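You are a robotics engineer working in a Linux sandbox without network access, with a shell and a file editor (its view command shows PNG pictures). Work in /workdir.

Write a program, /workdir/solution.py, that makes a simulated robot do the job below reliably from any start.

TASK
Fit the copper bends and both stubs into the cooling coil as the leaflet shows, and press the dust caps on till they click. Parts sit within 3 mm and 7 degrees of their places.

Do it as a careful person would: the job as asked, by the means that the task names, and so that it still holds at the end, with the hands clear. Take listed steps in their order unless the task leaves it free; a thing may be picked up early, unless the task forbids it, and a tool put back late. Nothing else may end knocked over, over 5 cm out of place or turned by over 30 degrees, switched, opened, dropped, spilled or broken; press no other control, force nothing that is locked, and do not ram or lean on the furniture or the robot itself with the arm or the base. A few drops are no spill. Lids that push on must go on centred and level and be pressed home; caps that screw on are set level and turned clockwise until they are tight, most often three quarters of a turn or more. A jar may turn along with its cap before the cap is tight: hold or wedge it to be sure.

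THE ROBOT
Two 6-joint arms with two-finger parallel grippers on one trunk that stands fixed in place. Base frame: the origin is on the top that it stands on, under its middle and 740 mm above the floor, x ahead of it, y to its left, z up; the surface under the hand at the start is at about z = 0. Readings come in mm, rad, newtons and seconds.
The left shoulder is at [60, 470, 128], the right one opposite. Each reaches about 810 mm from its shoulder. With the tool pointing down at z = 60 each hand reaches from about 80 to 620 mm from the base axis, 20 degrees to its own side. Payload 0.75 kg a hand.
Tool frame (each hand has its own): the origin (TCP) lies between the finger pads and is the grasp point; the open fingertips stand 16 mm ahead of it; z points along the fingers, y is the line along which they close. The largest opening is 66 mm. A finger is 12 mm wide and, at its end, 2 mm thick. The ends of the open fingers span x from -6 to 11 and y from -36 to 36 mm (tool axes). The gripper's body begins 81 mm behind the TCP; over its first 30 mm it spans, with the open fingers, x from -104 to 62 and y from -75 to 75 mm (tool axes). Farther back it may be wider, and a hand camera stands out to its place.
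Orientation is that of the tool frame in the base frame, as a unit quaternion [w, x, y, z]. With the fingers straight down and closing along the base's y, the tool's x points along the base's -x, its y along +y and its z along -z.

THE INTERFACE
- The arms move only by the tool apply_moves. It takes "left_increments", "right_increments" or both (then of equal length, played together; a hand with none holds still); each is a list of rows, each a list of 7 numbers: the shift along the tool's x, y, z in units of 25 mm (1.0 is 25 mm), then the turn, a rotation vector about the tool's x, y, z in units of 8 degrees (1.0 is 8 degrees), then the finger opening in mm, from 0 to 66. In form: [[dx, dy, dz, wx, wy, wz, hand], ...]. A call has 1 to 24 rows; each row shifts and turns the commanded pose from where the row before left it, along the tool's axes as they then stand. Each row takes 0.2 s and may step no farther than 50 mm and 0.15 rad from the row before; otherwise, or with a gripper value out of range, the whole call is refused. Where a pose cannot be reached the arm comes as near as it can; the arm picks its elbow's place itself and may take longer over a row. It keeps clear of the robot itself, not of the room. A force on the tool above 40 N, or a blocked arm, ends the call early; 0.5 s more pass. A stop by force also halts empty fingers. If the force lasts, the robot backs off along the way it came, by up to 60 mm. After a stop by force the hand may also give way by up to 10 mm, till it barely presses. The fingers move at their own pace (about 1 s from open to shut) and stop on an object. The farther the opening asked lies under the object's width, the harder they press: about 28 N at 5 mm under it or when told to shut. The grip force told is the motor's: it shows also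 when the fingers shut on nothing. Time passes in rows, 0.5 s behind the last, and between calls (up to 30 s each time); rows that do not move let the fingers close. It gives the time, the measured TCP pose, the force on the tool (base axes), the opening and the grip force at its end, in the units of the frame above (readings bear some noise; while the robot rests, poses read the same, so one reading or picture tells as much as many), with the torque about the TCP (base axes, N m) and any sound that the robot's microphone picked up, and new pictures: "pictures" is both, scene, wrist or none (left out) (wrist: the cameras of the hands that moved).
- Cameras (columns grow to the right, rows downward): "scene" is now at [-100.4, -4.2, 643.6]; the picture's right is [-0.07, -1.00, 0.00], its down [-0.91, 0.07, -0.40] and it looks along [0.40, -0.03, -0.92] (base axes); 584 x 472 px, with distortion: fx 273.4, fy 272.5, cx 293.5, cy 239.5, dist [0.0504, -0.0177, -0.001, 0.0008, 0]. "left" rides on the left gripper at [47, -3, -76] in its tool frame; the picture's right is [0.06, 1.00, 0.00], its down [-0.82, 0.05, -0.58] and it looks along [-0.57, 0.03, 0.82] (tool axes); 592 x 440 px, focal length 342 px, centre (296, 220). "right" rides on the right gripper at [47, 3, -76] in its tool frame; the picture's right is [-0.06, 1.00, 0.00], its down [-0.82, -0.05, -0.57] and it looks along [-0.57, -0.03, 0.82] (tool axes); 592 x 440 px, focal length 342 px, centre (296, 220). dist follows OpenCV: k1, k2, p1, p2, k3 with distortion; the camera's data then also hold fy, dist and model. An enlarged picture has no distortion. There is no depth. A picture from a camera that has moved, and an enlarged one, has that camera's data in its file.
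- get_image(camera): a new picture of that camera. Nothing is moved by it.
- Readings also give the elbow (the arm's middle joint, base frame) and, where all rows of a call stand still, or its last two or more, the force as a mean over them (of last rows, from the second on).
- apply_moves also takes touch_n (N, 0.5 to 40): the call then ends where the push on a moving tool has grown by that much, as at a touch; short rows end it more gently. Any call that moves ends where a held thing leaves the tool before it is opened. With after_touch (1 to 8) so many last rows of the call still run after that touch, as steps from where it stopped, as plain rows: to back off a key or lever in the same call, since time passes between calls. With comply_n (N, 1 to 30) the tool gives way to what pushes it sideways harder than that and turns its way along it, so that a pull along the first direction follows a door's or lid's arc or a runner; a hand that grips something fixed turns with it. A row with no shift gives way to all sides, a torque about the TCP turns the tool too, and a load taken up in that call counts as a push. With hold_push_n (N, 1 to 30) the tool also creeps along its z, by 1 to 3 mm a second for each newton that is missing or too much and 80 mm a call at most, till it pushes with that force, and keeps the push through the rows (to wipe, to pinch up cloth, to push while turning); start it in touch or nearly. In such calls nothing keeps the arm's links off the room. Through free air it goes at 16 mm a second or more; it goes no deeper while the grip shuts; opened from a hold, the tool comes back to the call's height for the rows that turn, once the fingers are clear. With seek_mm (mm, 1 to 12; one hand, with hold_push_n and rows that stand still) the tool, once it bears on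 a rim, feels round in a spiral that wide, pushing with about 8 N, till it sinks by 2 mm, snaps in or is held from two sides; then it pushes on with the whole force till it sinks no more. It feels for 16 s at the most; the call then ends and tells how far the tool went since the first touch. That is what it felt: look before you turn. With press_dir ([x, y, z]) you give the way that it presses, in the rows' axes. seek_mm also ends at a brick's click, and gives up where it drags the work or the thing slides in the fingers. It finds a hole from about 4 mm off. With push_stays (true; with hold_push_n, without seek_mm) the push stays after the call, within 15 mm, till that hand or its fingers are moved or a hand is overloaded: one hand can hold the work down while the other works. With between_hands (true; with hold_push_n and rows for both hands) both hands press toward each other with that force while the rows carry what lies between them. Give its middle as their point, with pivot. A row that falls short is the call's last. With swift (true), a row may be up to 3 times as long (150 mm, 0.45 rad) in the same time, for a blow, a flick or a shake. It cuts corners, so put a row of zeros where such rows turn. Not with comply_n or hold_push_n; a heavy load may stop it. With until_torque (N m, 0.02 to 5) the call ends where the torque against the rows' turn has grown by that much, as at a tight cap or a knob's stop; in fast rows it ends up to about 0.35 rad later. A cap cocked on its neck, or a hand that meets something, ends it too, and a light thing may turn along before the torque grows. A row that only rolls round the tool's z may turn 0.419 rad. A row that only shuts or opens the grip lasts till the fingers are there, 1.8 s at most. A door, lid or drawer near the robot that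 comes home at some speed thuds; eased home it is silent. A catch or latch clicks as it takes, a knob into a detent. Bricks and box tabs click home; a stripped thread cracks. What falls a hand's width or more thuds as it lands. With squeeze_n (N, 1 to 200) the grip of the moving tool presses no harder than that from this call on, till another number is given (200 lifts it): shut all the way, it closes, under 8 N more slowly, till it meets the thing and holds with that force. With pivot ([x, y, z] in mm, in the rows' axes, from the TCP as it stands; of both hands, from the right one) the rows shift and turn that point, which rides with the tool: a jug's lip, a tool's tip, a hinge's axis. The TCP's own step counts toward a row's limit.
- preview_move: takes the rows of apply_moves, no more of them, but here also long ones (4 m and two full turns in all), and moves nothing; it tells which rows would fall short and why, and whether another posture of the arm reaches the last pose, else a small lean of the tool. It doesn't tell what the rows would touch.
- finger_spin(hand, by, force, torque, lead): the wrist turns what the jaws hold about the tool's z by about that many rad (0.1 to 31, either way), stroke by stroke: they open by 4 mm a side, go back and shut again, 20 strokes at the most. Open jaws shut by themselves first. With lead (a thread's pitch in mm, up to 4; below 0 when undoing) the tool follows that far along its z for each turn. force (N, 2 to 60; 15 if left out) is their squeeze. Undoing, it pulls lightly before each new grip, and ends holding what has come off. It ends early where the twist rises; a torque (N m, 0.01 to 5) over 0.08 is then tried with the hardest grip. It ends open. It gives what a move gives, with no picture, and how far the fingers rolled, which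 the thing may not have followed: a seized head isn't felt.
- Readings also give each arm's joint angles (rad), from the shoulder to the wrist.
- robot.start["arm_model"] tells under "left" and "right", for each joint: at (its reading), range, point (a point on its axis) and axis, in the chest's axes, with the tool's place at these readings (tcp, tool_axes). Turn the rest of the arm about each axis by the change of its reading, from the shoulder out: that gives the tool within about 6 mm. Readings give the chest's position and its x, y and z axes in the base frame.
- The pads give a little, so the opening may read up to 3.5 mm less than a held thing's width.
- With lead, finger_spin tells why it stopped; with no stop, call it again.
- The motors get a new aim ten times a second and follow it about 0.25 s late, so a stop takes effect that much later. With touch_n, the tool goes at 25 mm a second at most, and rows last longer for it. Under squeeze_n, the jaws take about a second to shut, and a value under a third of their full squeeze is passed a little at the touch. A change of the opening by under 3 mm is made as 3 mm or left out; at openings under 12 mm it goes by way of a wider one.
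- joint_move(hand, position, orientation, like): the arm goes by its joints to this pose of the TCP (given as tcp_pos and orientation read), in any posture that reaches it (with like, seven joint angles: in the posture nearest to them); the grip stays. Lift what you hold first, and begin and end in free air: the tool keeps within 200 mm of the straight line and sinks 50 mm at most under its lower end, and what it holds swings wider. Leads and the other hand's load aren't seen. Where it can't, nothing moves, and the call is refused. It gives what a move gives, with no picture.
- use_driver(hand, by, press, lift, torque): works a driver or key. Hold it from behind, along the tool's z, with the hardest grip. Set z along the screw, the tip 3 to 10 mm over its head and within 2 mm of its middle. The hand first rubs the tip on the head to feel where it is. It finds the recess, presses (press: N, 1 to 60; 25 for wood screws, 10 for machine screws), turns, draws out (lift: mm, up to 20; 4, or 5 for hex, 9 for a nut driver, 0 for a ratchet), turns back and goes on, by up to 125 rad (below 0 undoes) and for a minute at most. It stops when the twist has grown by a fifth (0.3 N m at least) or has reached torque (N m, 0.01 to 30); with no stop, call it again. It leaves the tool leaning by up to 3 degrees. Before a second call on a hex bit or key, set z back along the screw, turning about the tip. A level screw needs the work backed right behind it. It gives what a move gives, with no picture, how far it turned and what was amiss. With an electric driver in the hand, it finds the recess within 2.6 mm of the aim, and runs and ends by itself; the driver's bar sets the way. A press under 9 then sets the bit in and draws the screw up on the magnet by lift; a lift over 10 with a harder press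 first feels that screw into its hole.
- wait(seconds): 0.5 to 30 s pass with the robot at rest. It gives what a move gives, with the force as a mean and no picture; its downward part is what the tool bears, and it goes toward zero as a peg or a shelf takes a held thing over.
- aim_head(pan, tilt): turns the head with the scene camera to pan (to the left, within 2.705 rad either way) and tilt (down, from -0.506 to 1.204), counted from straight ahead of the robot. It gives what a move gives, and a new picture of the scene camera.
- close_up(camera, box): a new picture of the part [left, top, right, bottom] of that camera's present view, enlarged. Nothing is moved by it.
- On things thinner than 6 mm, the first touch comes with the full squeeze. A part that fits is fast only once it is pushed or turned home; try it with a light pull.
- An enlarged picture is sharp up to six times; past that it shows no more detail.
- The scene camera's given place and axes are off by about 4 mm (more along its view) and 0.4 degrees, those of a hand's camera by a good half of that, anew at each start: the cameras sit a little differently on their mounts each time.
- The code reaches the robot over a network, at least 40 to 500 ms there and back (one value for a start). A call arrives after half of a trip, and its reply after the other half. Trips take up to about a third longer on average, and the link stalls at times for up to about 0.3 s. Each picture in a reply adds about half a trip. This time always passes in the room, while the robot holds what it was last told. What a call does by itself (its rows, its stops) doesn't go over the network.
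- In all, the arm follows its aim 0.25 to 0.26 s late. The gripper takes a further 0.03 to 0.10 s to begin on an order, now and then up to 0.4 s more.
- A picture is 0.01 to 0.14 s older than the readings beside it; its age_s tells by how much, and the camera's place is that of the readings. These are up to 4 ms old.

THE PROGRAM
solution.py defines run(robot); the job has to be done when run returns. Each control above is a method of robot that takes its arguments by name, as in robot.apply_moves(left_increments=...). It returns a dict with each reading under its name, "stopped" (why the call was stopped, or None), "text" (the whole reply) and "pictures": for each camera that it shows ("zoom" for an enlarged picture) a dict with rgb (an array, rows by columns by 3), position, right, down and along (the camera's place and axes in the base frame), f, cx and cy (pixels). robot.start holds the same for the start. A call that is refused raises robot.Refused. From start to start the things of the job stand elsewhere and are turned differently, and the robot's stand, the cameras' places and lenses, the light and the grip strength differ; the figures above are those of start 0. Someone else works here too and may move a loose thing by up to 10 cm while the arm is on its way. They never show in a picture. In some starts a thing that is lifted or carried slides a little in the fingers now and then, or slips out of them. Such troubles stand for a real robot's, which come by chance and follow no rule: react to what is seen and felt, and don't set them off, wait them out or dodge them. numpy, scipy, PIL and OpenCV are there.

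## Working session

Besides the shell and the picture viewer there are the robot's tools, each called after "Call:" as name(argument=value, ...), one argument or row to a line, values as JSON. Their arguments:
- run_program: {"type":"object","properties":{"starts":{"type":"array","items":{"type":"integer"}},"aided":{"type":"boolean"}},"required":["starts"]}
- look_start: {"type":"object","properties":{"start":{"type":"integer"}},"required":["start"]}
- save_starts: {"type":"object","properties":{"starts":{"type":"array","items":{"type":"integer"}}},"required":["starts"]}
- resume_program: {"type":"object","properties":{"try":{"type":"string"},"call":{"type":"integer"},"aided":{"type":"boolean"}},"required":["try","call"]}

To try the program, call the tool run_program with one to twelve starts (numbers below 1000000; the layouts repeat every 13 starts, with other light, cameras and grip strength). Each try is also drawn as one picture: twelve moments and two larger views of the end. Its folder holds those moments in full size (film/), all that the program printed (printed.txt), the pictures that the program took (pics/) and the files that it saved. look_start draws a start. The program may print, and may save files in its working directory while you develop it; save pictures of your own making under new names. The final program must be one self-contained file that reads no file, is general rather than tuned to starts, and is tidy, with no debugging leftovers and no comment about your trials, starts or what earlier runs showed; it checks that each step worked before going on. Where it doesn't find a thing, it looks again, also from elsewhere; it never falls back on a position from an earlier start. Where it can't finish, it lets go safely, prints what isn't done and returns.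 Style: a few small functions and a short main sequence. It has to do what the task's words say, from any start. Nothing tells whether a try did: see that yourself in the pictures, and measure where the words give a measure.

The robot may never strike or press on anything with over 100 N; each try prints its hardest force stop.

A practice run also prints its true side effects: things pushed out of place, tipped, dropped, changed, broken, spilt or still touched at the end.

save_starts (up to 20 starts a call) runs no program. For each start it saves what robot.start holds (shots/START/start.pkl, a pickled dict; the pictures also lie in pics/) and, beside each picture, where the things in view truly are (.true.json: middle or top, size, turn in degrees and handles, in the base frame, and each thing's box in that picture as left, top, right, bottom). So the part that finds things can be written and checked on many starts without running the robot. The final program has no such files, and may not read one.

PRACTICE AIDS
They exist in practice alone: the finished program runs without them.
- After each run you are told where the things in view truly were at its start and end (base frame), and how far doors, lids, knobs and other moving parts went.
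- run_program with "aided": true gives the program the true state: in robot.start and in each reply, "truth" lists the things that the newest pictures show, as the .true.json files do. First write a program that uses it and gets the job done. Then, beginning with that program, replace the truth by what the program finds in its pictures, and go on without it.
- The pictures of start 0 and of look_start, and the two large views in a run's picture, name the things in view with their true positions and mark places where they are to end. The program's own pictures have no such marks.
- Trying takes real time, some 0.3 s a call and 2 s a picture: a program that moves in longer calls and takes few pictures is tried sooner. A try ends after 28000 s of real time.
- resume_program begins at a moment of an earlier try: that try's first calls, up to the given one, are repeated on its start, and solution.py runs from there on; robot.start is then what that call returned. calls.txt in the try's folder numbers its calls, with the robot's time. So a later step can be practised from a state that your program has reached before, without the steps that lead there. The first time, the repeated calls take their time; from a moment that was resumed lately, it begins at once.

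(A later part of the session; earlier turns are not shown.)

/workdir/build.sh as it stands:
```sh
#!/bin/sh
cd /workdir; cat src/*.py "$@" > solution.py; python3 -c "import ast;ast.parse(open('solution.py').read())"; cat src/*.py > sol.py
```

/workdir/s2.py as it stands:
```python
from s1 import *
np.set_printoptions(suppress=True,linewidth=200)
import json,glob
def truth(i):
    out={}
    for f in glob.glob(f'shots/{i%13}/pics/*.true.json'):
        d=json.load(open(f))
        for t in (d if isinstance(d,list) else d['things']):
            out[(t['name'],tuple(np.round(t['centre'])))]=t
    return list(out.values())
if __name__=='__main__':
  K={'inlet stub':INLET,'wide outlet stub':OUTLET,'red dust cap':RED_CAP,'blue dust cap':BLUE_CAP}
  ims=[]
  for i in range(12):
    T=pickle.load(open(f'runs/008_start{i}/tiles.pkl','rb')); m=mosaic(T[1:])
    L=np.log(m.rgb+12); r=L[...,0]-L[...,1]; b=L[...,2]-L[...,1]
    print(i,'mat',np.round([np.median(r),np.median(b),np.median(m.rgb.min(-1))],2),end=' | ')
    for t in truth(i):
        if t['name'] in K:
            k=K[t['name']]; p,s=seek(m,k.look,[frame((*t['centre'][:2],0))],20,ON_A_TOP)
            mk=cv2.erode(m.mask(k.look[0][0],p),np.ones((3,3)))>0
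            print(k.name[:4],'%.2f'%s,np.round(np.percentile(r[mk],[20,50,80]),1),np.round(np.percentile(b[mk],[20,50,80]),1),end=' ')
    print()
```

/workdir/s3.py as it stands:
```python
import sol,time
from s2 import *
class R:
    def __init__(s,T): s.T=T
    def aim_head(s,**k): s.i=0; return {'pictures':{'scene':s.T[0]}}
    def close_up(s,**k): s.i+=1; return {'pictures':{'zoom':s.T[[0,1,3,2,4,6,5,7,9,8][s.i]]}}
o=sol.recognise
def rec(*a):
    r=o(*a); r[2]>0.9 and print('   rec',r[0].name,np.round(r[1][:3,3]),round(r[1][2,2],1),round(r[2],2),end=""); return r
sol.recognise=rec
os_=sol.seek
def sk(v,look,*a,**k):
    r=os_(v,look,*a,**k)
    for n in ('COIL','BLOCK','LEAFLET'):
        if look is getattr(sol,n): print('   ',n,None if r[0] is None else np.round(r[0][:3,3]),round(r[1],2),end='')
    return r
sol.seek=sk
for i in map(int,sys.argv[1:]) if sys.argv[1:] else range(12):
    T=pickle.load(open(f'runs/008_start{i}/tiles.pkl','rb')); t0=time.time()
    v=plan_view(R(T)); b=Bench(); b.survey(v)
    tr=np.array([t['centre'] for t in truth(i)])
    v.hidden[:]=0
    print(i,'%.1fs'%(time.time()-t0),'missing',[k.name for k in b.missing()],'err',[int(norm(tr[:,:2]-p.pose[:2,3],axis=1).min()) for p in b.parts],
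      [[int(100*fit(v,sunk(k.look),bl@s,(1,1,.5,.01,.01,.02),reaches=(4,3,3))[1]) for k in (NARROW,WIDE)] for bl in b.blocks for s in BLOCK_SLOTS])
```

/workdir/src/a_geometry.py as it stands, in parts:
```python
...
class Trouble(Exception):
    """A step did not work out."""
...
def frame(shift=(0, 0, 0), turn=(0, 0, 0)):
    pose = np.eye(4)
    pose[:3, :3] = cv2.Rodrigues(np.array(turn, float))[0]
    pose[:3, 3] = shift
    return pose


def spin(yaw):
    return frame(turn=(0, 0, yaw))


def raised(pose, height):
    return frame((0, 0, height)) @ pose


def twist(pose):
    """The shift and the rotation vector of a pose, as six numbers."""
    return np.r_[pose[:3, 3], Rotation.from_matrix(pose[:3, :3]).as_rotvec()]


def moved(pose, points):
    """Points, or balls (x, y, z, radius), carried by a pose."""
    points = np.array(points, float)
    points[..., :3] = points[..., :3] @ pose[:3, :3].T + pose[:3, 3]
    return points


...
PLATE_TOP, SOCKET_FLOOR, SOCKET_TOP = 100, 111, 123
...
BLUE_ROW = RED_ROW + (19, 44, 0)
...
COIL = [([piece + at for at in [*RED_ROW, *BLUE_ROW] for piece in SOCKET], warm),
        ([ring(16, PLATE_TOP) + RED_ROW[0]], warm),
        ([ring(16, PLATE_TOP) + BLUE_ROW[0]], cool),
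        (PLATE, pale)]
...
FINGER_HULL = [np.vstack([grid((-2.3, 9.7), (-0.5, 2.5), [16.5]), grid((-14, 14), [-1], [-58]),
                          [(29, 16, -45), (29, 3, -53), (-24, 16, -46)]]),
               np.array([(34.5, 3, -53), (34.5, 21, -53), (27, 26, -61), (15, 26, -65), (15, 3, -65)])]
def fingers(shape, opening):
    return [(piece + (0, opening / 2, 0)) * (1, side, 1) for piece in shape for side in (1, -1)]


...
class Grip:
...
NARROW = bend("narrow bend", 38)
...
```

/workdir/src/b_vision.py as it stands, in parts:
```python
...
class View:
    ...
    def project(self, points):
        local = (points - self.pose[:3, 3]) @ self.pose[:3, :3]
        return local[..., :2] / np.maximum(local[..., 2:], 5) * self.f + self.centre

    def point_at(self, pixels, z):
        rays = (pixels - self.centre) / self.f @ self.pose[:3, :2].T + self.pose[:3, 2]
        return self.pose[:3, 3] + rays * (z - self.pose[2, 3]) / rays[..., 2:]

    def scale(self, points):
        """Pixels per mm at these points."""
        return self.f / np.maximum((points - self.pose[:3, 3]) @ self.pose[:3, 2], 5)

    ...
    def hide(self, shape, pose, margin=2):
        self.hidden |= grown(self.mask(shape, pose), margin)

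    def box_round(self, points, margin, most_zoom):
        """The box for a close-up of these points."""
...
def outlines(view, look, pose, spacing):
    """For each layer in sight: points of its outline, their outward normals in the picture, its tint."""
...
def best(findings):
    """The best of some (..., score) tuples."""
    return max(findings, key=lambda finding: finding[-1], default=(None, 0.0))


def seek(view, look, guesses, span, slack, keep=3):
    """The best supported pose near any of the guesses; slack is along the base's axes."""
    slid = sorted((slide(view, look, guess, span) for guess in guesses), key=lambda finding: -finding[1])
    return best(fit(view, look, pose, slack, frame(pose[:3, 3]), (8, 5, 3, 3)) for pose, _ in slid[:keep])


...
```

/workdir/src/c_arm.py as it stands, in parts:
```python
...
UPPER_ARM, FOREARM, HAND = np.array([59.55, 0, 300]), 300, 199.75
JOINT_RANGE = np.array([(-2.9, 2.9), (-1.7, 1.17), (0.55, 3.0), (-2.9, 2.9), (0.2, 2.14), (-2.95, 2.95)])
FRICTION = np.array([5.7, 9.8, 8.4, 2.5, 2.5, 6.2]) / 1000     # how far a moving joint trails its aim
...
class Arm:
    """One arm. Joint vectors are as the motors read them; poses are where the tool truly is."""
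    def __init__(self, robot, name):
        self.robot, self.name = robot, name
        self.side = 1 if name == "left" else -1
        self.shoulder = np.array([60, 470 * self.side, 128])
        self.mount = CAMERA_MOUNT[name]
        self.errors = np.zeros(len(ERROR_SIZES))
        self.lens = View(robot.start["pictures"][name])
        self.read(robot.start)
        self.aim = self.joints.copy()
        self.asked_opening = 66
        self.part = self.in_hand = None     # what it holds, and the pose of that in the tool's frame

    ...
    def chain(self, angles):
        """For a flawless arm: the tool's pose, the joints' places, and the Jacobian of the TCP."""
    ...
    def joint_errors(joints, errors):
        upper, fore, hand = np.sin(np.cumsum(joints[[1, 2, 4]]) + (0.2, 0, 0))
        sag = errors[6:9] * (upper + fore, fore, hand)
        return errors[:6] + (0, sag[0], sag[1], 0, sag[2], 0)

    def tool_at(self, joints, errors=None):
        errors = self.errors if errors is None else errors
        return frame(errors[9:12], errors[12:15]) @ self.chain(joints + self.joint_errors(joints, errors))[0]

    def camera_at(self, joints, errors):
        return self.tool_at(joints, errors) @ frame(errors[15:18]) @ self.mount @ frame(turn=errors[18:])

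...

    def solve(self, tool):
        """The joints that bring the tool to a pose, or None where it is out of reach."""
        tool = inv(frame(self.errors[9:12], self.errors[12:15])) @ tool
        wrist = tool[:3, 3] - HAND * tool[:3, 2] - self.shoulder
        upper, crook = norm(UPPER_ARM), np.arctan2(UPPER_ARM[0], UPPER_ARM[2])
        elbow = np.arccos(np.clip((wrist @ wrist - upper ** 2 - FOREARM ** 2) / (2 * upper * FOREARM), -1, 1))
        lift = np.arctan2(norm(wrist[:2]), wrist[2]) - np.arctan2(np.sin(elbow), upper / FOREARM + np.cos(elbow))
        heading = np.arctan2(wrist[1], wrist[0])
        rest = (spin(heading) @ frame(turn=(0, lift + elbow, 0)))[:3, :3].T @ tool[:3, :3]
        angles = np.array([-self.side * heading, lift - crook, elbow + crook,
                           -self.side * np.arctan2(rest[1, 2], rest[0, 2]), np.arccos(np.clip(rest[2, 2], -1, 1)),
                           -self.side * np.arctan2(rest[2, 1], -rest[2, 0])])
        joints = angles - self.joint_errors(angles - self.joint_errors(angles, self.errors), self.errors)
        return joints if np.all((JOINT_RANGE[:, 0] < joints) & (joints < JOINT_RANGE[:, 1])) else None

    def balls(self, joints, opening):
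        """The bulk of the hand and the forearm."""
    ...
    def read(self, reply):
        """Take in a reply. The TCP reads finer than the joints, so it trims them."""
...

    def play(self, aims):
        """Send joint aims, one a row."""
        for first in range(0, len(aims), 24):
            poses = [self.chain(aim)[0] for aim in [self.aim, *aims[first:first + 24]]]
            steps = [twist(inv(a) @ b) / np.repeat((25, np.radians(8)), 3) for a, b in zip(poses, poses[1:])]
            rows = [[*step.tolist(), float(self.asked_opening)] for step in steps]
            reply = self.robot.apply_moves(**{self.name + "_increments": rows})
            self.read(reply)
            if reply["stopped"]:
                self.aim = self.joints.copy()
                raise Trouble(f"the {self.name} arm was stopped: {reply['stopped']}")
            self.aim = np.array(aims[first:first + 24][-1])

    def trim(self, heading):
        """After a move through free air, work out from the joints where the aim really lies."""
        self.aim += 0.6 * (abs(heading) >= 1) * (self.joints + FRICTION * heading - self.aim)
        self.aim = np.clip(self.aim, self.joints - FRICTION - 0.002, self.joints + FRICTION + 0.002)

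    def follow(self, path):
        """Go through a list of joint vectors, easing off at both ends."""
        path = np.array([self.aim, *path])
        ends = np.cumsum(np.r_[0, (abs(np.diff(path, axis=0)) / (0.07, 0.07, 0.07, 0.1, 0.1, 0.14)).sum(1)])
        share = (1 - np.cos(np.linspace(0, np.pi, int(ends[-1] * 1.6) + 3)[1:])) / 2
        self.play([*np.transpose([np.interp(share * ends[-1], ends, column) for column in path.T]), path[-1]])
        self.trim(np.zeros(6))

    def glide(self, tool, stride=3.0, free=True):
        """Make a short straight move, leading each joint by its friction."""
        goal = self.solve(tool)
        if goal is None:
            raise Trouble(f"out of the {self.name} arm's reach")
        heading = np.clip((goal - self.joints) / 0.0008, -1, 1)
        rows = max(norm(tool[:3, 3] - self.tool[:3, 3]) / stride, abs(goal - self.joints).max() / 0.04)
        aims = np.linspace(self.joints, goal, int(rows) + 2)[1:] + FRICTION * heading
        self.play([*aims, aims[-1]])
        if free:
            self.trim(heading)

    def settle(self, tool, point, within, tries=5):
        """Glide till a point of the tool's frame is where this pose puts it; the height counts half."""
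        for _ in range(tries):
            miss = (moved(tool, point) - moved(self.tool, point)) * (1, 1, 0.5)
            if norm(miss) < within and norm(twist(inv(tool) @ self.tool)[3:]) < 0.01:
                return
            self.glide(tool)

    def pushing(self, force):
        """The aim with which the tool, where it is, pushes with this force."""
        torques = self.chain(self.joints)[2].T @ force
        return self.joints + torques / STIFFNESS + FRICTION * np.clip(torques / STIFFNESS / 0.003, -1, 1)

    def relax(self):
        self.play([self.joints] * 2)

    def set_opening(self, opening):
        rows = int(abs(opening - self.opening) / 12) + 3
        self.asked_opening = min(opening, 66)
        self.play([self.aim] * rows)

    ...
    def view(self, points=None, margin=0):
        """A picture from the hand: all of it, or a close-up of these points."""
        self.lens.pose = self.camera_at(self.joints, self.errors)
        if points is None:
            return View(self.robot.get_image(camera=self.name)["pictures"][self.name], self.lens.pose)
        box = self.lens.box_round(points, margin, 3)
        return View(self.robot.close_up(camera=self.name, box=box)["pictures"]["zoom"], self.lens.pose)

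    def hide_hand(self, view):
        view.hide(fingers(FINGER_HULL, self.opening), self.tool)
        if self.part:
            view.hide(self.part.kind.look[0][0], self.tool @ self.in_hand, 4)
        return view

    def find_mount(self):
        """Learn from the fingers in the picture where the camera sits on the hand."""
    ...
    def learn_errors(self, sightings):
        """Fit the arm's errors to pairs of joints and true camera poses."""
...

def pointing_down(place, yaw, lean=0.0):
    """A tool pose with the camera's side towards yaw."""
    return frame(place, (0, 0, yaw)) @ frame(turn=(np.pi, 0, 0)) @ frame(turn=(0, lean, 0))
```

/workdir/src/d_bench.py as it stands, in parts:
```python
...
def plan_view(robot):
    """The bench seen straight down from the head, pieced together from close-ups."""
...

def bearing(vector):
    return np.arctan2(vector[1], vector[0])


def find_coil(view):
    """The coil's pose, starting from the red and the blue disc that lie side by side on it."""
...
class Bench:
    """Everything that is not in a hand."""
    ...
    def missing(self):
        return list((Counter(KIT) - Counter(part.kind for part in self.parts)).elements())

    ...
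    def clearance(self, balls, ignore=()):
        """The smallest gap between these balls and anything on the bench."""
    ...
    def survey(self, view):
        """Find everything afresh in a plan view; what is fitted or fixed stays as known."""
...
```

View /workdir/tmp/m.png

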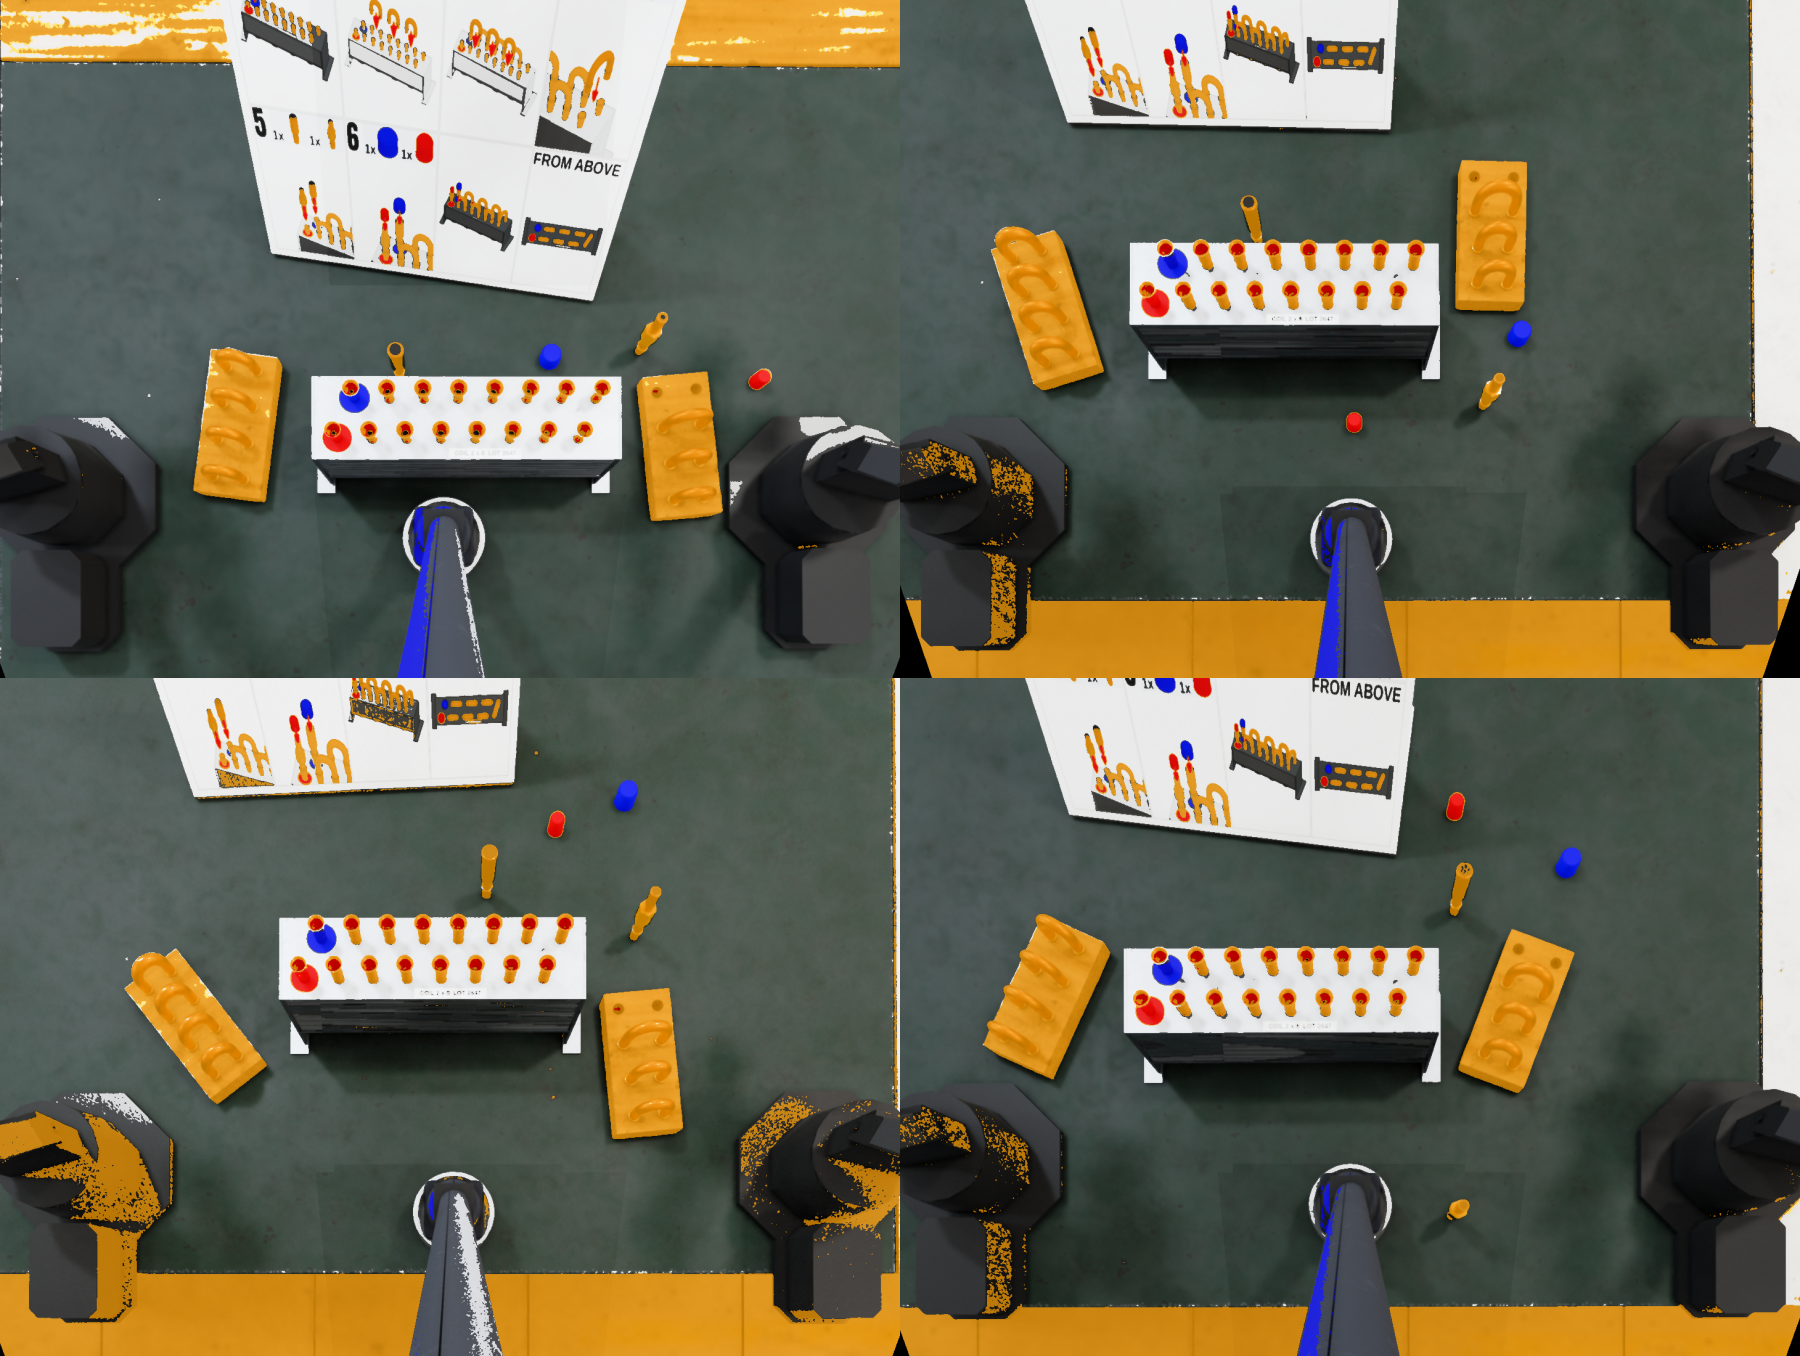

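```bash
cd /workdir && df -h . | tail -1 && du -sh runs && python3 - <<'E'
import pickle,numpy as np
np.set_printoptions(suppress=True,precision=2,linewidth=200)
for i in range(13):
    s=pickle.load(open(f'shots/{i}/start.pkl','rb'))
    print(i,np.round(s['left_tcp_pos']),np.round(s['left_orientation'],1),np.round(s['right_tcp_pos']),np.round(s['right_orientation'],1),np.array(s['left_joint angles']))
print([j['range'] for j in s['arm_model']['left']['joints']] if 'joints' in s['arm_model']['left'] else s['arm_model']['left'])
print(s.keys())
E
cat h0.py
```

```text
/dev/vda        252G  2.2G   80G   3% /
722M	runs
0 [285.  44. 265.] [-0.  0.  1.  0.] [ 312. -166.  267.] [-0. -0.  1. -0.] [1.08 0.55 0.   0.63 0.   1.98 1.08]
1 [332. 369. 268.] [-0.  0.  1.  0.] [ 300. -470.  324.] [-0.  0.  1.  0.] [ 0.36 -0.21  0.    1.67 -0.    1.7   0.35]
2 [322. 146. 266.] [-0.  0.  1.  0.] [ 332. -119.  266.] [-0. -0.  1. -0.] [ 0.89  0.23  0.    1.14 -0.    1.79  0.89]
3 [256. 134. 303.] [-0.  0.  1.  0.] [ 337. -101.  265.] [-0. -0.  1. -0.] [1.04 0.16 0.   1.11 0.   1.89 1.03]
4 [302. 185. 267.] [-0.  0.  1.  0.] [280. -63. 266.] [-0. -0.  1. -0.] [0.87 0.07 0.   1.35 0.   1.74 0.86]
5 [310. 171. 266.] [-0.  0.  1.  0.] [ 336. -105.  265.] [-0. -0.  1. -0.] [0.87 0.13 0.   1.28 0.   1.75 0.87]
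6 [275.  90. 292.] [-0.  0.  1.  0.] [ 305. -178.  266.] [-0. -0.  1. -0.] [1.06 0.35 0.   0.87 0.   1.94 1.05]
7 [309. 174. 296.] [-0.  0.  1.  0.] [ 327. -132.  266.] [-0. -0.  1. -0.] [0.87 0.14 0.   1.16 0.   1.86 0.87]
8 [314. 162. 266.] [-0.  0.  1.  0.] [ 311. -167.  267.] [-0. -0.  1. -0.] [0.88 0.16 0.   1.23 0.   1.77 0.87]
9 [259. 130. 297.] [-0.  0.  1.  0.] [ 332. -120.  266.] [-0. -0.  1. -0.] [1.04 0.17 0.   1.12 0.   1.87 1.03]
10 [312. 167. 301.] [-0.  0.  1.  0.] [ 330. -122.  266.] [-0. -0.  1. -0.] [0.88 0.18 0.   1.1  0.   1.89 0.87]
11 [311. 169. 267.] [-0.  0.  1.  0.] [279. -69. 266.] [-0. -0.  1. -0.] [0.88 0.14 0.   1.27 0.   1.76 0.87]
12 [284.  50. 265.] [-0.  0.  1.  0.] [ 292. -200.  268.] [-0.  0.  1. -0.] [1.08 0.52 0.   0.69 0.   1.95 1.07]
{'at': [1.08018, 0.51679, 0.00017, 0.69429, 0.0007, 1.95267, 1.07303], 'range': [[-3.05433, 3.05433], [-1.81514, 1.22173], [0.0, 0.0], [0.03491, 3.10669], [-3.05433, 3.05433], [-1.8326, 2.19911], [-3.05433, 3.05433]], 'point': [[60.0, 470.0, -48.0], [60.0, 470.0, 0.0], [60.0, 470.0, 0.0], [154.3, 293.6, 231.4], [242.5, 128.5, 301.8], [286.6, 45.9, 337.0], [285.4, 47.9, 232.3]], 'axis': [[0.0, 0.0, -1.0], [0.882, 0.4712, 0.0], [0.0, 0.0, 0.0], [0.882, 0.4712, 0.0], [-0.4411, 0.8256, -0.3519], [0.8821, 0.471, -0.0007], [0.0111, -0.0193, 0.9998]], 'slides': [False, False, False, False, False, False, False], 'tcp': [284.4, 49.8, 137.3], 'tool_axes': [[-0.9999, 0.0066, 0.0104], [0.0068, 0.9998, 0.0193], [-0.0103, 0.0193, -0.9998]]}
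dict_keys(['stopped', 'text', 'clock', 'left_tcp_pos', 'left_orientation', 'left_force', 'left_ft_torque', 'left_opening', 'left_finger_force', 'left_joint angles', 'left_elbow', 'right_tcp_pos', 'right_orientation', 'right_force', 'right_ft_torque', 'right_opening', 'right_finger_force', 'right_joint angles', 'right_elbow', 'chest position', 'chest axes', 'head pan, tilt', 'pictures', 'arm_model'])
import numpy as np, pickle, time
from scipy.spatial.transform import Rotation as Rot
np.set_printoptions(precision=2,suppress=True,linewidth=160)
class H:
    def __init__(s,robot):
        s.robot=robot; s.last=robot.start; s.log=[('start',{},robot.start,'')]
        s.cmd={h:s.pose(h) for h in ('left','right')}; s.op={'left':66,'right':66}
    def call(s,name,tag='',**kw):
        r=getattr(s.robot,name)(**kw)
        if 'left_tcp_pos' in r: s.last=r
        s.log.append((name,dict(kw,cmd={h:s.cmd[h].copy() for h in s.cmd}),r,tag))
        if r.get('stopped'): print('STOPPED',tag,r['stopped'])
        return r
    def pose(s,h,r=None):
        r=r or s.last; q=r[h+'_orientation']; T=np.eye(4)
        T[:3,:3]=Rot.from_quat([*q[1:],q[0]]).as_matrix(); T[:3,3]=r[h+'_tcp_pos']; return T
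    def rows(s,A,B,op,step=30,turn=0.12):
        rv=Rot.from_matrix(A[:3,:3].T@B[:3,:3]).as_rotvec(); d=B[:3,3]-A[:3,3]
        n=int(max(1,np.ceil(np.linalg.norm(d)/step),np.ceil(np.linalg.norm(rv)/turn)))
        return [[*((A[:3,:3]@Rot.from_rotvec(rv*i/n).as_matrix()).T@d/n/25).tolist(),*(np.degrees(rv)/n/8).tolist(),op] for i in range(n)]
    def go(s,h,B,op=None,step=30,tag='',frm=None,**kw):
        if op is not None: s.op[h]=op
        rows=s.rows(s.cmd[h] if frm is None else frm,B,s.op[h],step); s.cmd[h]=B.copy()
        for i in range(0,len(rows),24):
            r=s.call('apply_moves',tag,**{h+'_increments':rows[i:i+24]},**kw)
        return r
    def show(s,h,tag=''):
        P=s.pose(h); C=s.cmd[h]
        print(tag,h,'pos',P[:3,3],'err',P[:3,3]-C[:3,3],'rot',np.degrees(Rot.from_matrix(P[:3,:3]@C[:3,:3].T).as_rotvec()),'F',s.last[h+'_force'],'op',s.last[h+'_opening'],s.last[h+'_finger_force'])
    def save(s): pickle.dump(s.log,open('log.pkl','wb'))
def down(x,y,z,yaw,tilt=0):
    "yaw: heading of the tool's x (camera side), degrees"
    T=np.eye(4); T[:3,:3]=(Rot.from_euler('z',yaw,degrees=True)*Rot.from_euler('x',180,degrees=True)*Rot.from_euler('y',tilt,degrees=True)).as_matrix(); T[:3,3]=x,y,z; return T
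def sh(T,d):
    T=T.copy(); T[:3,3]+=d; return T
def proj(p,X):
    d=np.array(X,float)-p['position']; z=d@p['along']
    return np.array([p['cx']+p['f']*(d@p['right'])/z,p['cy']+p['f']*(d@p['down'])/z])
def zoom(s,cam,pic,X,w,tag=''):
    u,v=proj(pic,X); Hh,W=pic['rgb'].shape[:2]; hh=w*Hh/W
    u=np.clip(u,w/2,W-w/2); v=np.clip(v,hh/2,Hh-hh/2)
    return s.call('close_up',tag,camera=cam,box=[float(u-w/2),float(v-hh/2),float(u+w/2),float(v+hh/2)])
```

```bash
cd /workdir && python3 - <<'E'
p='/workdir/src/c_arm.py'; s=open(p).read()
a=s.index("    def play(self, aims):"); b=s.index("    def settle(self")
s=s[:a]+'''    def play(self, aims):
        """Send joint aims, one a row."""
        for first in range(0, len(aims), 24):
            poses = [self.chain(aim + self.droop)[0] for aim in [self.aim, *aims[first:first + 24]]]
            steps = [twist(inv(a) @ b) / np.repeat((25, np.radians(8)), 3) for a, b in zip(poses, poses[1:])]
            rows = [[*step.tolist(), float(self.asked_opening)] for step in steps]
            reply = self.robot.apply_moves(**{self.name + "_increments": rows})
            self.read(reply)
            if reply["stopped"]:
                self.aim = self.joints - self.droop
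                raise Trouble(f"the {self.name} arm was stopped: {reply['stopped']}")
            self.aim = np.array(aims[first:first + 24][-1])

    def trim(self, heading):
        """After a move through free air, work out from the joints how far they droop under their commands."""
        aim = self.aim + 0.6 * (abs(heading) >= 1) * (self.joints + FRICTION * heading - self.aim)
        aim = np.clip(aim, self.joints - FRICTION - 0.002, self.joints + FRICTION + 0.002)
        self.aim, self.droop = aim, self.droop + self.aim - aim

    def swing(self, goal):
        """Make a long move by the joints, easing off at both ends."""
        poses = [self.chain(joints)[0] for joints in np.linspace(self.aim, goal, 11)]
        steps = np.array([twist(inv(a) @ b) for a, b in zip(poses, poses[1:])])
        rows = 10 * max(norm(steps[:, :3], axis=1).max() / 26, norm(steps[:, 3:], axis=1).max() / 0.088)
        self.play([self.aim + (goal - self.aim) * share for share in eased(rows)] + [goal])
        self.trim(np.zeros(6))

    def glide(self, tool, stride=3.0, free=True):
        """Make a straight move of about stride mm a row, leading each joint by its friction."""
        start = self.tool
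        shift, turn = twist(inv(start) @ tool).reshape(2, 3)
        shares = eased(max(norm(shift) / stride, norm(turn) / 0.04))
        path = [self.solve(start @ frame(shift * share, turn * share), 0) for share in shares]
        if any(joints is None for joints in path):
            raise Trouble(f"out of the {self.name} arm's reach")
        rates = np.diff([self.joints, *path], axis=0) / np.diff([0, *shares])[:, None]
        headings = np.clip(rates / 0.0008, -1, 1)
        aims = path + FRICTION * headings
        self.play([*aims, aims[-1]])
        if free:
            self.trim(headings[-1])

'''+s[b:]
s=s.replace('''        self.aim = self.joints.copy()
        self.asked''','''        self.aim, self.droop = self.joints, np.zeros(6)
        self.asked''')
s=s.replace('''def solve(self, tool):
        """The joints that bring the tool to a pose, or None where it is out of reach."""''','''def solve(self, tool, spare=0.1):
        """The joints that bring the tool to a pose, or None where they have not that much range to spare."""''')
s=s.replace("np.all((JOINT_RANGE[:, 0] < joints) & (joints < JOINT_RANGE[:, 1]))","np.all((JOINT_RANGE.T - joints) * [[-1], [1]] > spare)")
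s=s.replace("[(-2.9, 2.9), (-1.7, 1.17), (0.55, 3.0), (-2.9, 2.9), (0.2, 2.14), (-2.95, 2.95)]","[(-2.9, 2.9), (-1.7, 1.19), (0.5, 3.0), (-2.9, 2.9), (0.2, 2.17), (-3.0, 3.0)]")
s=s.replace("        joints = angles - self.joint_errors(angles - self.joint_errors(angles, self.errors), self.errors)\n","""        joints = angles
        for _ in range(3):
            joints = angles - self.joint_errors(joints, self.errors)
""")
a=s.index("def pointing_down"); s=s[:a].rstrip()+"\n\n"
open(p,'w').write(s)
p='/workdir/src/a_geometry.py'; s=open(p).read()
s=s.replace('''def twist(pose):''','''def pointing_down(place, yaw, lean=(0, 0, 0)):
    """A pose with z down and x towards yaw, then turned by lean."""
    return frame(place, (0, 0, yaw)) @ frame(turn=(np.pi, 0, 0)) @ frame(turn=lean)


def bearing(vector):
    return np.arctan2(vector[1], vector[0])


def eased(steps):
    """Shares of a way, up to 1, that begin and end gently."""
    return (1 - np.cos(np.linspace(0, np.pi, int(steps) + 2)[1:])) / 2


def twist(pose):''')
open(p,'w').write(s)
p='/workdir/src/d_bench.py'; s=open(p).read()
s=s.replace('''def bearing(vector):
    return np.arctan2(vector[1], vector[0])


''','')
open(p,'w').write(s)
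E
cat > src/e_hand.py <<'E'

# ---------------------------------------------------------------- what one hand can do

HOVER = 40      # how far above a grip or a seat the straight way down begins
GAPE = 20       # how much wider than a part the fingers open
SPARE = 0.1


class Hand(Arm):
    """An arm that knows the bench."""

    def __init__(self, robot, name, bench):
        super().__init__(robot, name)
        self.bench = bench
        self.home = self.solve(pointing_down((290, 500 * self.side, 300), np.pi))

    # -- getting about

    def climb(self, joints, height):
        """Two stops on the way up to a height: straight up as far as that goes, then by the shoulder."""
        tool = self.tool_at(joints)
        for rise in np.arange(15, height - tool[2, 3] + 15, 15):
            higher = self.solve(raised(tool, rise), 0.05)
            if higher is None:
                break
            joints = higher
        top = joints.copy()
        while self.tool_at(top)[2, 3] < height and top[1] > joints[1] - 0.6:
            top[1] -= 0.03
        return joints, top

    def leeway(self, stops):
        """By how much a way keeps its distance, which may be less at its ends, and its smallest gap."""
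        way = np.vstack([np.linspace(a, b, int(abs(b - a).max() / 0.06) + 2) for a, b in zip(stops, stops[1:])])
        balls = np.array([self.balls(joints, self.opening) for joints in way])
        if self.part:
            load = [moved(self.tool_at(joints) @ self.in_hand, self.part.kind.balls) for joints in way]
            balls = np.hstack([balls, load])
        gaps = np.array([self.bench.clearance(b) for b in balls])
        allowed = [gaps[end] - 3 + 0.2 * norm((balls - balls[end])[..., :2], axis=2).mean(1) for end in (0, -1)]
        return (gaps - np.clip(np.min(allowed, 0), None, 25)).min(), gaps.min()

    def travel(self, goal):
        """Go up, across and down to these joints, by the lowest way that is clear."""
        ways = []
        for height in (0, 130, 180, 210, 240, 280, 330, 400):
            stops = [self.joints, *self.climb(self.joints, height), *self.climb(goal, height)[::-1], goal]
            ways.append((stops, self.leeway(stops)[0]))
            if ways[-1][1] > 0:
                break
        stops, leeway = best(ways)
        if leeway < -12:
            raise Trouble(f"there is no clear way for the {self.name} arm")
        for leg, (start, stop) in enumerate(zip(stops, stops[1:])):
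            if np.allclose(start, stop):
                continue
            if leg in (0, 4):
                self.glide(self.tool_at(stop), 14)
            else:
                self.swing(stop)

    def park(self):
        if abs(self.joints - self.home).max() > 0.1:
            self.travel(self.home)

    # -- looking

    def vantage(self, point, distance, yaw, lean):
        """The joints for looking at a point from well clear of everything, or None."""
        camera = pointing_down(point, yaw, lean) @ frame(turn=twist(self.mount)[3:]) @ frame((0, 0, -distance))
        joints = self.solve(camera @ inv(self.mount))
        return joints if joints is not None and self.bench.clearance(self.balls(joints, 66)) > 45 else None

    def calibrate(self):
        """Look at the coil from many sides, and learn the arm's errors from where it appears."""
        if not self.find_mount():
            print(f"The {self.name} camera's place on the hand is taken as given.")
        tries = np.random.default_rng(0).uniform((-150, 170, -np.pi, -0.3, -0.3), (150, 260, np.pi, 0.3, 0.3), (400, 5))
        stops = (self.vantage(moved(self.bench.coil, (x, 0, SOCKET_TOP)), distance, yaw, (roll, pitch, 0))
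                 for x, distance, yaw, roll, pitch in tries)
        stops = sorted(islice((joints for joints in stops if joints is not None), 10), key=lambda joints: joints[5])
        pictures, sightings = [], []
        for joints in stops:
            self.travel(joints)
            pictures.append((self.joints, self.hide_hand(self.view())))
        for span, turns in ((60, np.linspace(-0.12, 0.12, 7)), (25, (-0.03, 0, 0.03)), (6, [0])):
            sightings = []
            for joints, view in pictures:
                view.pose = self.camera_at(joints, self.errors)
                pivot = frame(view.point_at(view.centre, SOCKET_TOP))
                guesses = [pivot @ spin(turn) @ inv(pivot) @ self.bench.coil for turn in turns]
                seen, support = seek(view, COIL, guesses, span, (20, 20, 20, 0.08, 0.08, 0.08))
                if support > 0.6:
                    sightings.append((joints, self.bench.coil @ inv(seen) @ view.pose))
            agreeing = self.learn_errors(sightings) if sightings else 0
        if agreeing < 6:
            raise Trouble(f"the {self.name} hand does not make out the coil")

    def sight_coil(self, near):
        """The small shift from where the coil is known to be to where this hand sees it."""
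        view = self.hide_hand(self.view())
        for part in self.bench.parts:
            view.hide(part.look[0][0], part.pose, 5)
        seen, support = fit(view, COIL, self.bench.coil, (2, 2, 2, 0.005, 0.005, 0.005), frame(near), (14, 8, 5, 3, 3))
        if support < 0.5:
            raise Trouble("the sockets are not where they should be")
        return seen @ inv(self.bench.coil)

    def view_of(self, kind, pose, margin):
        """A close-up of a part with so many mm round it."""
        view = self.view(moved(pose, kind.balls[:, :3]), 12 + margin)
        view.hide(fingers(FINGER_HULL, self.opening), self.tool)
        return view

    def sight(self, part, within):
        """Bring a resting part's pose up to date."""
        view = self.view_of(part.kind, part.pose, within)
        guesses = [frame(part.pose[:3, 3], (0, 0, turn)) @ frame(-part.pose[:3, 3]) @ part.pose
                   for turn in ((0, -0.3, 0.3) if within > 10 else [0])]
        pose, support = seek(view, part.look, guesses, within * view.scale(part.pose[:3, 3]), (5, 5, 1.5, 0.003, 0.003, 0.1))
        if support < 0.5:
            raise Trouble(f"the {part.kind.name} is not where it was")
        part.pose = pose

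    def inspect(self):
        """See how the part sits in the fingers."""
        if self.opening < 5:
            self.part = None
            raise Trouble("the part is not in the fingers")
        pose = self.tool @ self.in_hand
        view = self.view_of(self.part.kind, pose, 6)
        pose, support = fit(view, self.part.kind.look, pose, (1, 0.3, 1, 0.005, 0.03, 0.01), self.tool, (20, 12, 8, 5, 3))
        if support < 0.5:
            raise Trouble(f"the {self.part.kind.name} has shifted in the fingers")
        self.in_hand = inv(self.tool) @ pose

    # -- choosing a grip

    def effort(self, tool, opening, ignore):
        """How awkward it is to come straight down to a pose; infinite where it can't be done."""
        gap = np.inf
        for height in (HOVER, HOVER / 2, 0):
            joints = self.solve(raised(tool, height))
            if joints is None:
                return np.inf
            gap = min(gap, self.bench.clearance(self.balls(joints, opening), ignore))
            if gap < 1:
                return np.inf
        return 20 / gap + 0.05 * joints[5] ** 2 + 2 * max(0, 1.1 - joints[2])

    def easiest(self, kind, pose, hold, opening, ignore=()):
        """Of the turns that leave a part as it is, the one that is easiest with this hold, and its effort."""
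        return min(((turn, self.effort(pose @ turn @ hold, opening, ignore)) for turn in kind.spins),
                   key=lambda choice: choice[1])

    def plan(self, part, seat):
        """The best way to take a part to a seat, as (effort, grip), or (inf, None)."""
        lowest, chosen = np.inf, None
        for grip in sorted(part.kind.grips, key=lambda grip: grip.cost):
            if grip.cost + 1.5 > lowest:
                break
            opening = min(66, grip.width + GAPE)
            turn, effort = self.easiest(part.kind, part.pose, grip.tool, opening, [part])
            if grip.cost + effort < lowest:
                effort += grip.cost + self.easiest(part.kind, seat, grip.tool, opening, [part])[1]
                if effort < lowest:
                    lowest, chosen = effort, Grip(turn @ grip.tool, grip.width, grip.cost)
        return lowest, chosen

    # -- handling

    def pick(self, part, grip):
        hold = grip.tool
        self.travel(self.solve(raised(part.pose @ hold, HOVER)))
        self.set_opening(grip.width + GAPE)
        for within, height, tolerance in ((25, 20, 2), (4, 0, 1), (2, 0, 0.5)):
            before = part.pose
            self.sight(part, within)
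            if part.kind.is_round:
                hold = spin(-twist(inv(before) @ part.pose)[5]) @ hold
            self.settle(raised(part.pose @ hold, height), (0, 0, 0), tolerance)
        self.in_hand = frame((inv(self.tool) @ part.pose @ hold)[:3, 3] * (1, 0, 1)) @ inv(hold)
        self.set_opening(0)
        if not -4.5 < self.opening - grip.width < 2:
            raise Trouble(f"the fingers did not close on the {part.kind.name}")
        self.part = part
        self.bench.parts.remove(part)
        gripped = self.tool
        self.glide(raised(gripped, 14), 1.5)
        self.glide(raised(gripped, HOVER), 6)
        self.inspect()

    def insert(self, seat):
        kind = self.part.kind
        turn, effort = self.easiest(kind, seat, inv(self.in_hand), self.opening + GAPE)
        self.travel(self.solve(raised(seat @ turn, HOVER) @ inv(self.in_hand)))
        for height, tolerance in ((18, 1), (15, 0.4)):
            self.inspect()
            target = self.sight_coil(seat[:3, 3]) @ seat @ turn
            self.settle(raised(target, height) @ inv(self.in_hand), self.in_hand[:3, 3], tolerance)
        return target

E
python3 - <<'E'
p='/workdir/src/c_arm.py'; s=open(p).read()
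s=s.replace("box = self.lens.box_round(points, margin, 3)","box = self.lens.box_round(points, margin * self.lens.scale(points).mean(), 3)").replace("or a close-up of these points.","or a close-up of these points with so many mm round them.")
open(p,'w').write(s)
E
cat > dev.py <<'E'

# ======== development hooks (not part of the final program)
import pickle as _pk, time as _tm, traceback as _tb
np.set_printoptions(precision=2, suppress=True, linewidth=200)
_LOG = open('log.txt', 'w'); _VIEWS = []; _CALLS = []; _DEPTH = [0]
def L(*a):
    print('  ' * _DEPTH[0] + '[%d]' % len(_CALLS), *a, file=_LOG, flush=True)
def tw(p):
    t = twist(p); return np.r_[t[:3], np.degrees(t[3:])]
class _Proxy:
    def __init__(s, r): s._r = r; s.start = r.start; s.Refused = r.Refused; s.last = r.start
    def __getattr__(s, n):
        def f(**k):
            r = getattr(s._r, n)(**k)
            _CALLS.append((n, k, {a: ({c: {x: y for x, y in p.items() if x != 'rgb'} for c, p in b.items()} if a == 'pictures' else b) for a, b in r.items()}))
            if 'left_tcp_pos' in r: s.last = r
            if r.get('truth'): s.truth = r['truth']
            if r.get('stopped'): L('STOPPED', r['stopped'])
            for line in r.get('text', '').splitlines():
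                if any(w in line.lower() for w in ('click', 'thud', 'sound', 'heard', 'short')): L('TEXT', line[:200])
            return r
        return f
_fit = fit
def fit(view, look, pose, slack, pivot=None, reaches=(12, 8, 5, 3)):
    r = _fit(view, look, pose, slack, pivot, reaches)
    if hasattr(view, 'fits'):
        key = sum(len(s) for s, _ in look)
        if key not in view.fits or view.fits[key][2] <= r[1] or look is COIL: view.fits[key] = (look, r[0], r[1], pose, view.pose, view.hidden.copy())
    return r
_view = Arm.view
def _v(s, *a, **k):
    v = _view(s, *a, **k); v.fits = {}; v.no = len(_CALLS); v.meta = dict(arm=s.name, tool=s.tool, joints=s.joints, opening=s.opening, in_hand=s.in_hand if s.part else None)
    _VIEWS.append(v)
    if len(_VIEWS) > 14: _flush(_VIEWS.pop(0))
    return v
Arm.view = _v
def _flush(v):
    im = np.ascontiguousarray(v.rgb.clip(0, 255).astype(np.uint8)[..., ::-1]); raw = cv2.imencode('.png', im)[1]; y = 18; out = []
    for look, pose, sup, guess, vp, hid in v.fits.values():
        v.pose = vp; v.hidden = hid; out.append((look, pose, sup, guess, vp, cv2.imencode('.png', hid)[1]))
        for p, col in ((guess, (255, 0, 255)), (pose, (0, 255, 0))):
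            for pts, _, _ in outlines(v, look, p, 4 if p is pose else 9):
                for q in v.project(pts): cv2.circle(im, tuple(np.round(q).astype(int).tolist()), 1, col, -1)
        cv2.putText(im, '%.2f' % sup, (60, y), 0, 0.6, (0, 255, 255), 2); y += 20
    cv2.putText(im, str(v.no), (3, 18), 0, 0.6, (0, 255, 255), 2)
    cv2.imwrite('v%04d.jpg' % v.no, im)
    _pk.dump(dict(png=raw, f=v.f, centre=v.centre, pose=v.pose, fits=[(next((n for n in ('COIL',) if l is COIL), None) or [(s, t.__name__) for s, t in l], *r) for l, *r in out], meta=v.meta), open('v%04d.pkl' % v.no, 'wb'))
def _wrap(cls, name, show=None, before=None):
    if not hasattr(cls, name): return
    o = getattr(cls, name)
    def f(s, *a, **k):
        b = before(s, *a, **k) if before else None
        _DEPTH[0] += 1
        try: r = o(s, *a, **k)
        except Exception as e:
            _DEPTH[0] -= 1; L(name, 'RAISED', repr(e)); raise
        _DEPTH[0] -= 1
        if show: L(name, *show(s, r, b, *a, **k))
        return r
    setattr(cls, name, f)
_sup = lambda: ' '.join('%.2f' % f[2] for f in _VIEWS[-1].fits.values())
_wrap(Arm, 'learn_errors', lambda s, r, b, sg: (s.name, r, 'of', len(sg), 'off', np.degrees(s.errors[:9]), 'base', s.errors[9:12], 'rms', np.sqrt(np.mean([tw(inv(s.camera_at(j, s.errors) @ frame((0, 0, 150))) @ c @ frame((0, 0, 150))) ** 2 for j, c in sg], 0))))
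_wrap(Arm, 'settle', lambda s, r, b, tool, point, *a, **k: (len(_CALLS) - b, 'calls, miss', moved(s.tool, point) - moved(tool, point), tw(inv(tool) @ s.tool)[3:]), lambda s, *a, **k: len(_CALLS))
_wrap(Arm, 'set_opening', lambda s, r, b, o: (round(o, 1), '->', s.opening))
_wrap(Hand, 'travel', lambda s, r, b, g: (s.name, len(_CALLS) - b, 'calls, to', s.tool[:3, 3].round(), 'miss', s.tool[:3, 3] - s.tool_at(g)[:3, 3], 'q', g), lambda s, *a: len(_CALLS))
_wrap(Hand, 'sight', lambda s, r, b, part, *a, **k: (part.kind.name, _sup(), 'at', part.pose[:3, 3], 'moved', part.pose[:3, 3] - b[:3, 3], tw(inv(b) @ part.pose)[3:]), lambda s, part, *a, **k: part.pose)
_wrap(Hand, 'inspect', lambda s, r, b, *a, **k: (_sup(), 'change', tw(s.in_hand @ inv(b)), 'opening', s.opening), lambda s, *a, **k: s.in_hand)
_wrap(Hand, 'sight_coil', lambda s, r, b, near, *a: (_sup(), moved(r, near) - near, tw(r)[3:]))
_wrap(Hand, 'plan', lambda s, r, b, part, seat: (s.name, part.kind.name, part.pose[:3, 3].round(), '->', seat[:3, 3].round(), 'effort %.1f' % r[0], r[1] and 'cost %.1f' % r[1].cost, '%.1fs' % (_tm.process_time() - b)), lambda *a: _tm.process_time())
_wrap(Bench, 'spot', lambda s, r, b, v: ('coil', tw(s.coil), [(p.kind.name[:6], *p.pose[:3, 3].round().astype(int).tolist()) for p in s.parts if not p.fitted], 'missing', [k.name for k in s.missing()]))
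def dev(main):
    def run(robot):
        try: main(_Proxy(robot))
        except Exception: L(_tb.format_exc()); raise
        finally:
            while _VIEWS: _flush(_VIEWS.pop(0))
            _pk.dump((_CALLS, {k: v for k, v in robot.start.items() if k != 'pictures'}), open('calls.pkl', 'wb'))
    return run
E
cat > x_1.py <<'E'
@dev
def run(robot):
    bench=Bench(); hands=[Hand(robot,n,bench) for n in ('left','right')]
    for h in hands: h.swing(h.climb(h.joints,300)[1]); h.swing(h.home)
    bench.survey(plan_view(robot))
    h=hands[0]; h.calibrate()
    seat=bench.coil@frame((BLUE_ROW[1]+BLUE_ROW[2])/2+(0,0,SOCKET_FLOOR))
    e,g,p=min(((*h.plan(p,seat),p) for p in bench.parts if p.kind is NARROW),key=lambda t:t[0])
    h.pick(p,g); T=h.insert(seat)
    def show(t): L(t,tw(inv(T)@h.tool@h.in_hand),robot.last['left_force'],h.opening)
    show('above')
    for z in (10,5,0,-3):
        h.glide(raised(T,z)@inv(h.in_hand),1.2,False); show(z)
    for F in (5,10):
        h.play([h.pushing((0,0,-F))]*3); show('F%d'%F)
    h.inspect(); h.sight_coil(T[:3,3]); show('seen'); L(robot.truth)
    h.relax(); show('relaxed'); h.set_opening(32); show('open'); h.glide(raised(h.tool,40),4); h.view()
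E
./build.sh dev.py x_1.py
```

```text
(no output)
```

Call:
run_program(
  starts=[2],
  aided=true,
)

```text
start 2: the program crashed; ended at 18 s after 15 calls; force stops 0; side effects: none; picture: runs/009_start2/film.png
truly, at the start (base frame, mm): narrow coil bend middle [226.0, 371.0, 35.0], turned -92.0 degrees; narrow coil bend middle [272.0, 369.0, 35.0], turned -92.0 degrees; narrow coil bend middle [318.0, 367.0, 35.0], turned -92.0 degrees; narrow coil bend middle [363.0, 365.0, 35.0], turned -92.0 degrees; narrow coil bend middle [104.0, -197.0, 35.0], turned -98.0 degrees; narrow coil bend middle [149.0, -203.0, 35.0], turned -98.0 degrees; wide coil bend middle [195.0, -209.0, 37.0], turned -98.0 degrees; inlet stub middle [337.0, 85.0, 36.0], turned 13.0 degrees; wide outlet stub middle [354.0, -124.0, 31.0], turned -25.0 degrees; red dust cap middle [389.0, -74.0, 9.0], turned 125.0 degrees; blue dust cap middle [157.0, -321.0, 9.0], turned 35.0 degrees; finned cooling coil middle [223.0, 74.0, 62.0], turned -90.0 degrees; leaflet middle [550.0, 201.0, 133.0], turned -91.0 degrees; drilled kitting block middle [172.0, -206.0, 10.0], turned -8.0 degrees; drilled kitting block middle [295.0, 368.0, 10.0], turned -2.0 degrees
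truly, at the end (base frame, mm): narrow coil bend middle [226.0, 371.0, 35.0], turned -92.0 degrees; narrow coil bend middle [272.0, 369.0, 35.0], turned -92.0 degrees; narrow coil bend middle [318.0, 367.0, 35.0], turned -92.0 degrees; narrow coil bend middle [363.0, 365.0, 35.0], turned -92.0 degrees; narrow coil bend middle [104.0, -197.0, 35.0], turned -98.0 degrees; narrow coil bend middle [149.0, -203.0, 35.0], turned -98.0 degrees; wide coil bend middle [195.0, -209.0, 37.0], turned -98.0 degrees; inlet stub middle [337.0, 85.0, 36.0], turned 13.0 degrees; wide outlet stub middle [354.0, -124.0, 31.0], turned -25.0 degrees; red dust cap middle [389.0, -74.0, 9.0], turned 125.0 degrees; blue dust cap middle [157.0, -321.0, 9.0], turned 35.0 degrees; drilled kitting block middle [295.0, 368.0, 10.0], turned -2.0 degrees; drilled kitting block middle [172.0, -206.0, 10.0], turned -8.0 degrees; leaflet middle [550.0, 201.0, 133.0], turned -91.0 degrees
Traceback (most recent call last):
  File "solution.py", line 1049, in run
    try: main(_Proxy(robot))
         ~~~~^^^^^^^^^^^^^^^
  File "solution.py", line 1060, in run
    h=hands[0]; h.calibrate()
                ~~~~~~~~~~~^^
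  File "solution.py", line 855, in calibrate
    stops = sorted(islice((joints for joints in stops if joints is not None), 10), key=lambda joints: joints[5])
                   ^^^^^^
NameError: name 'islice' is not defined. Did you mean: 'slice'?
```

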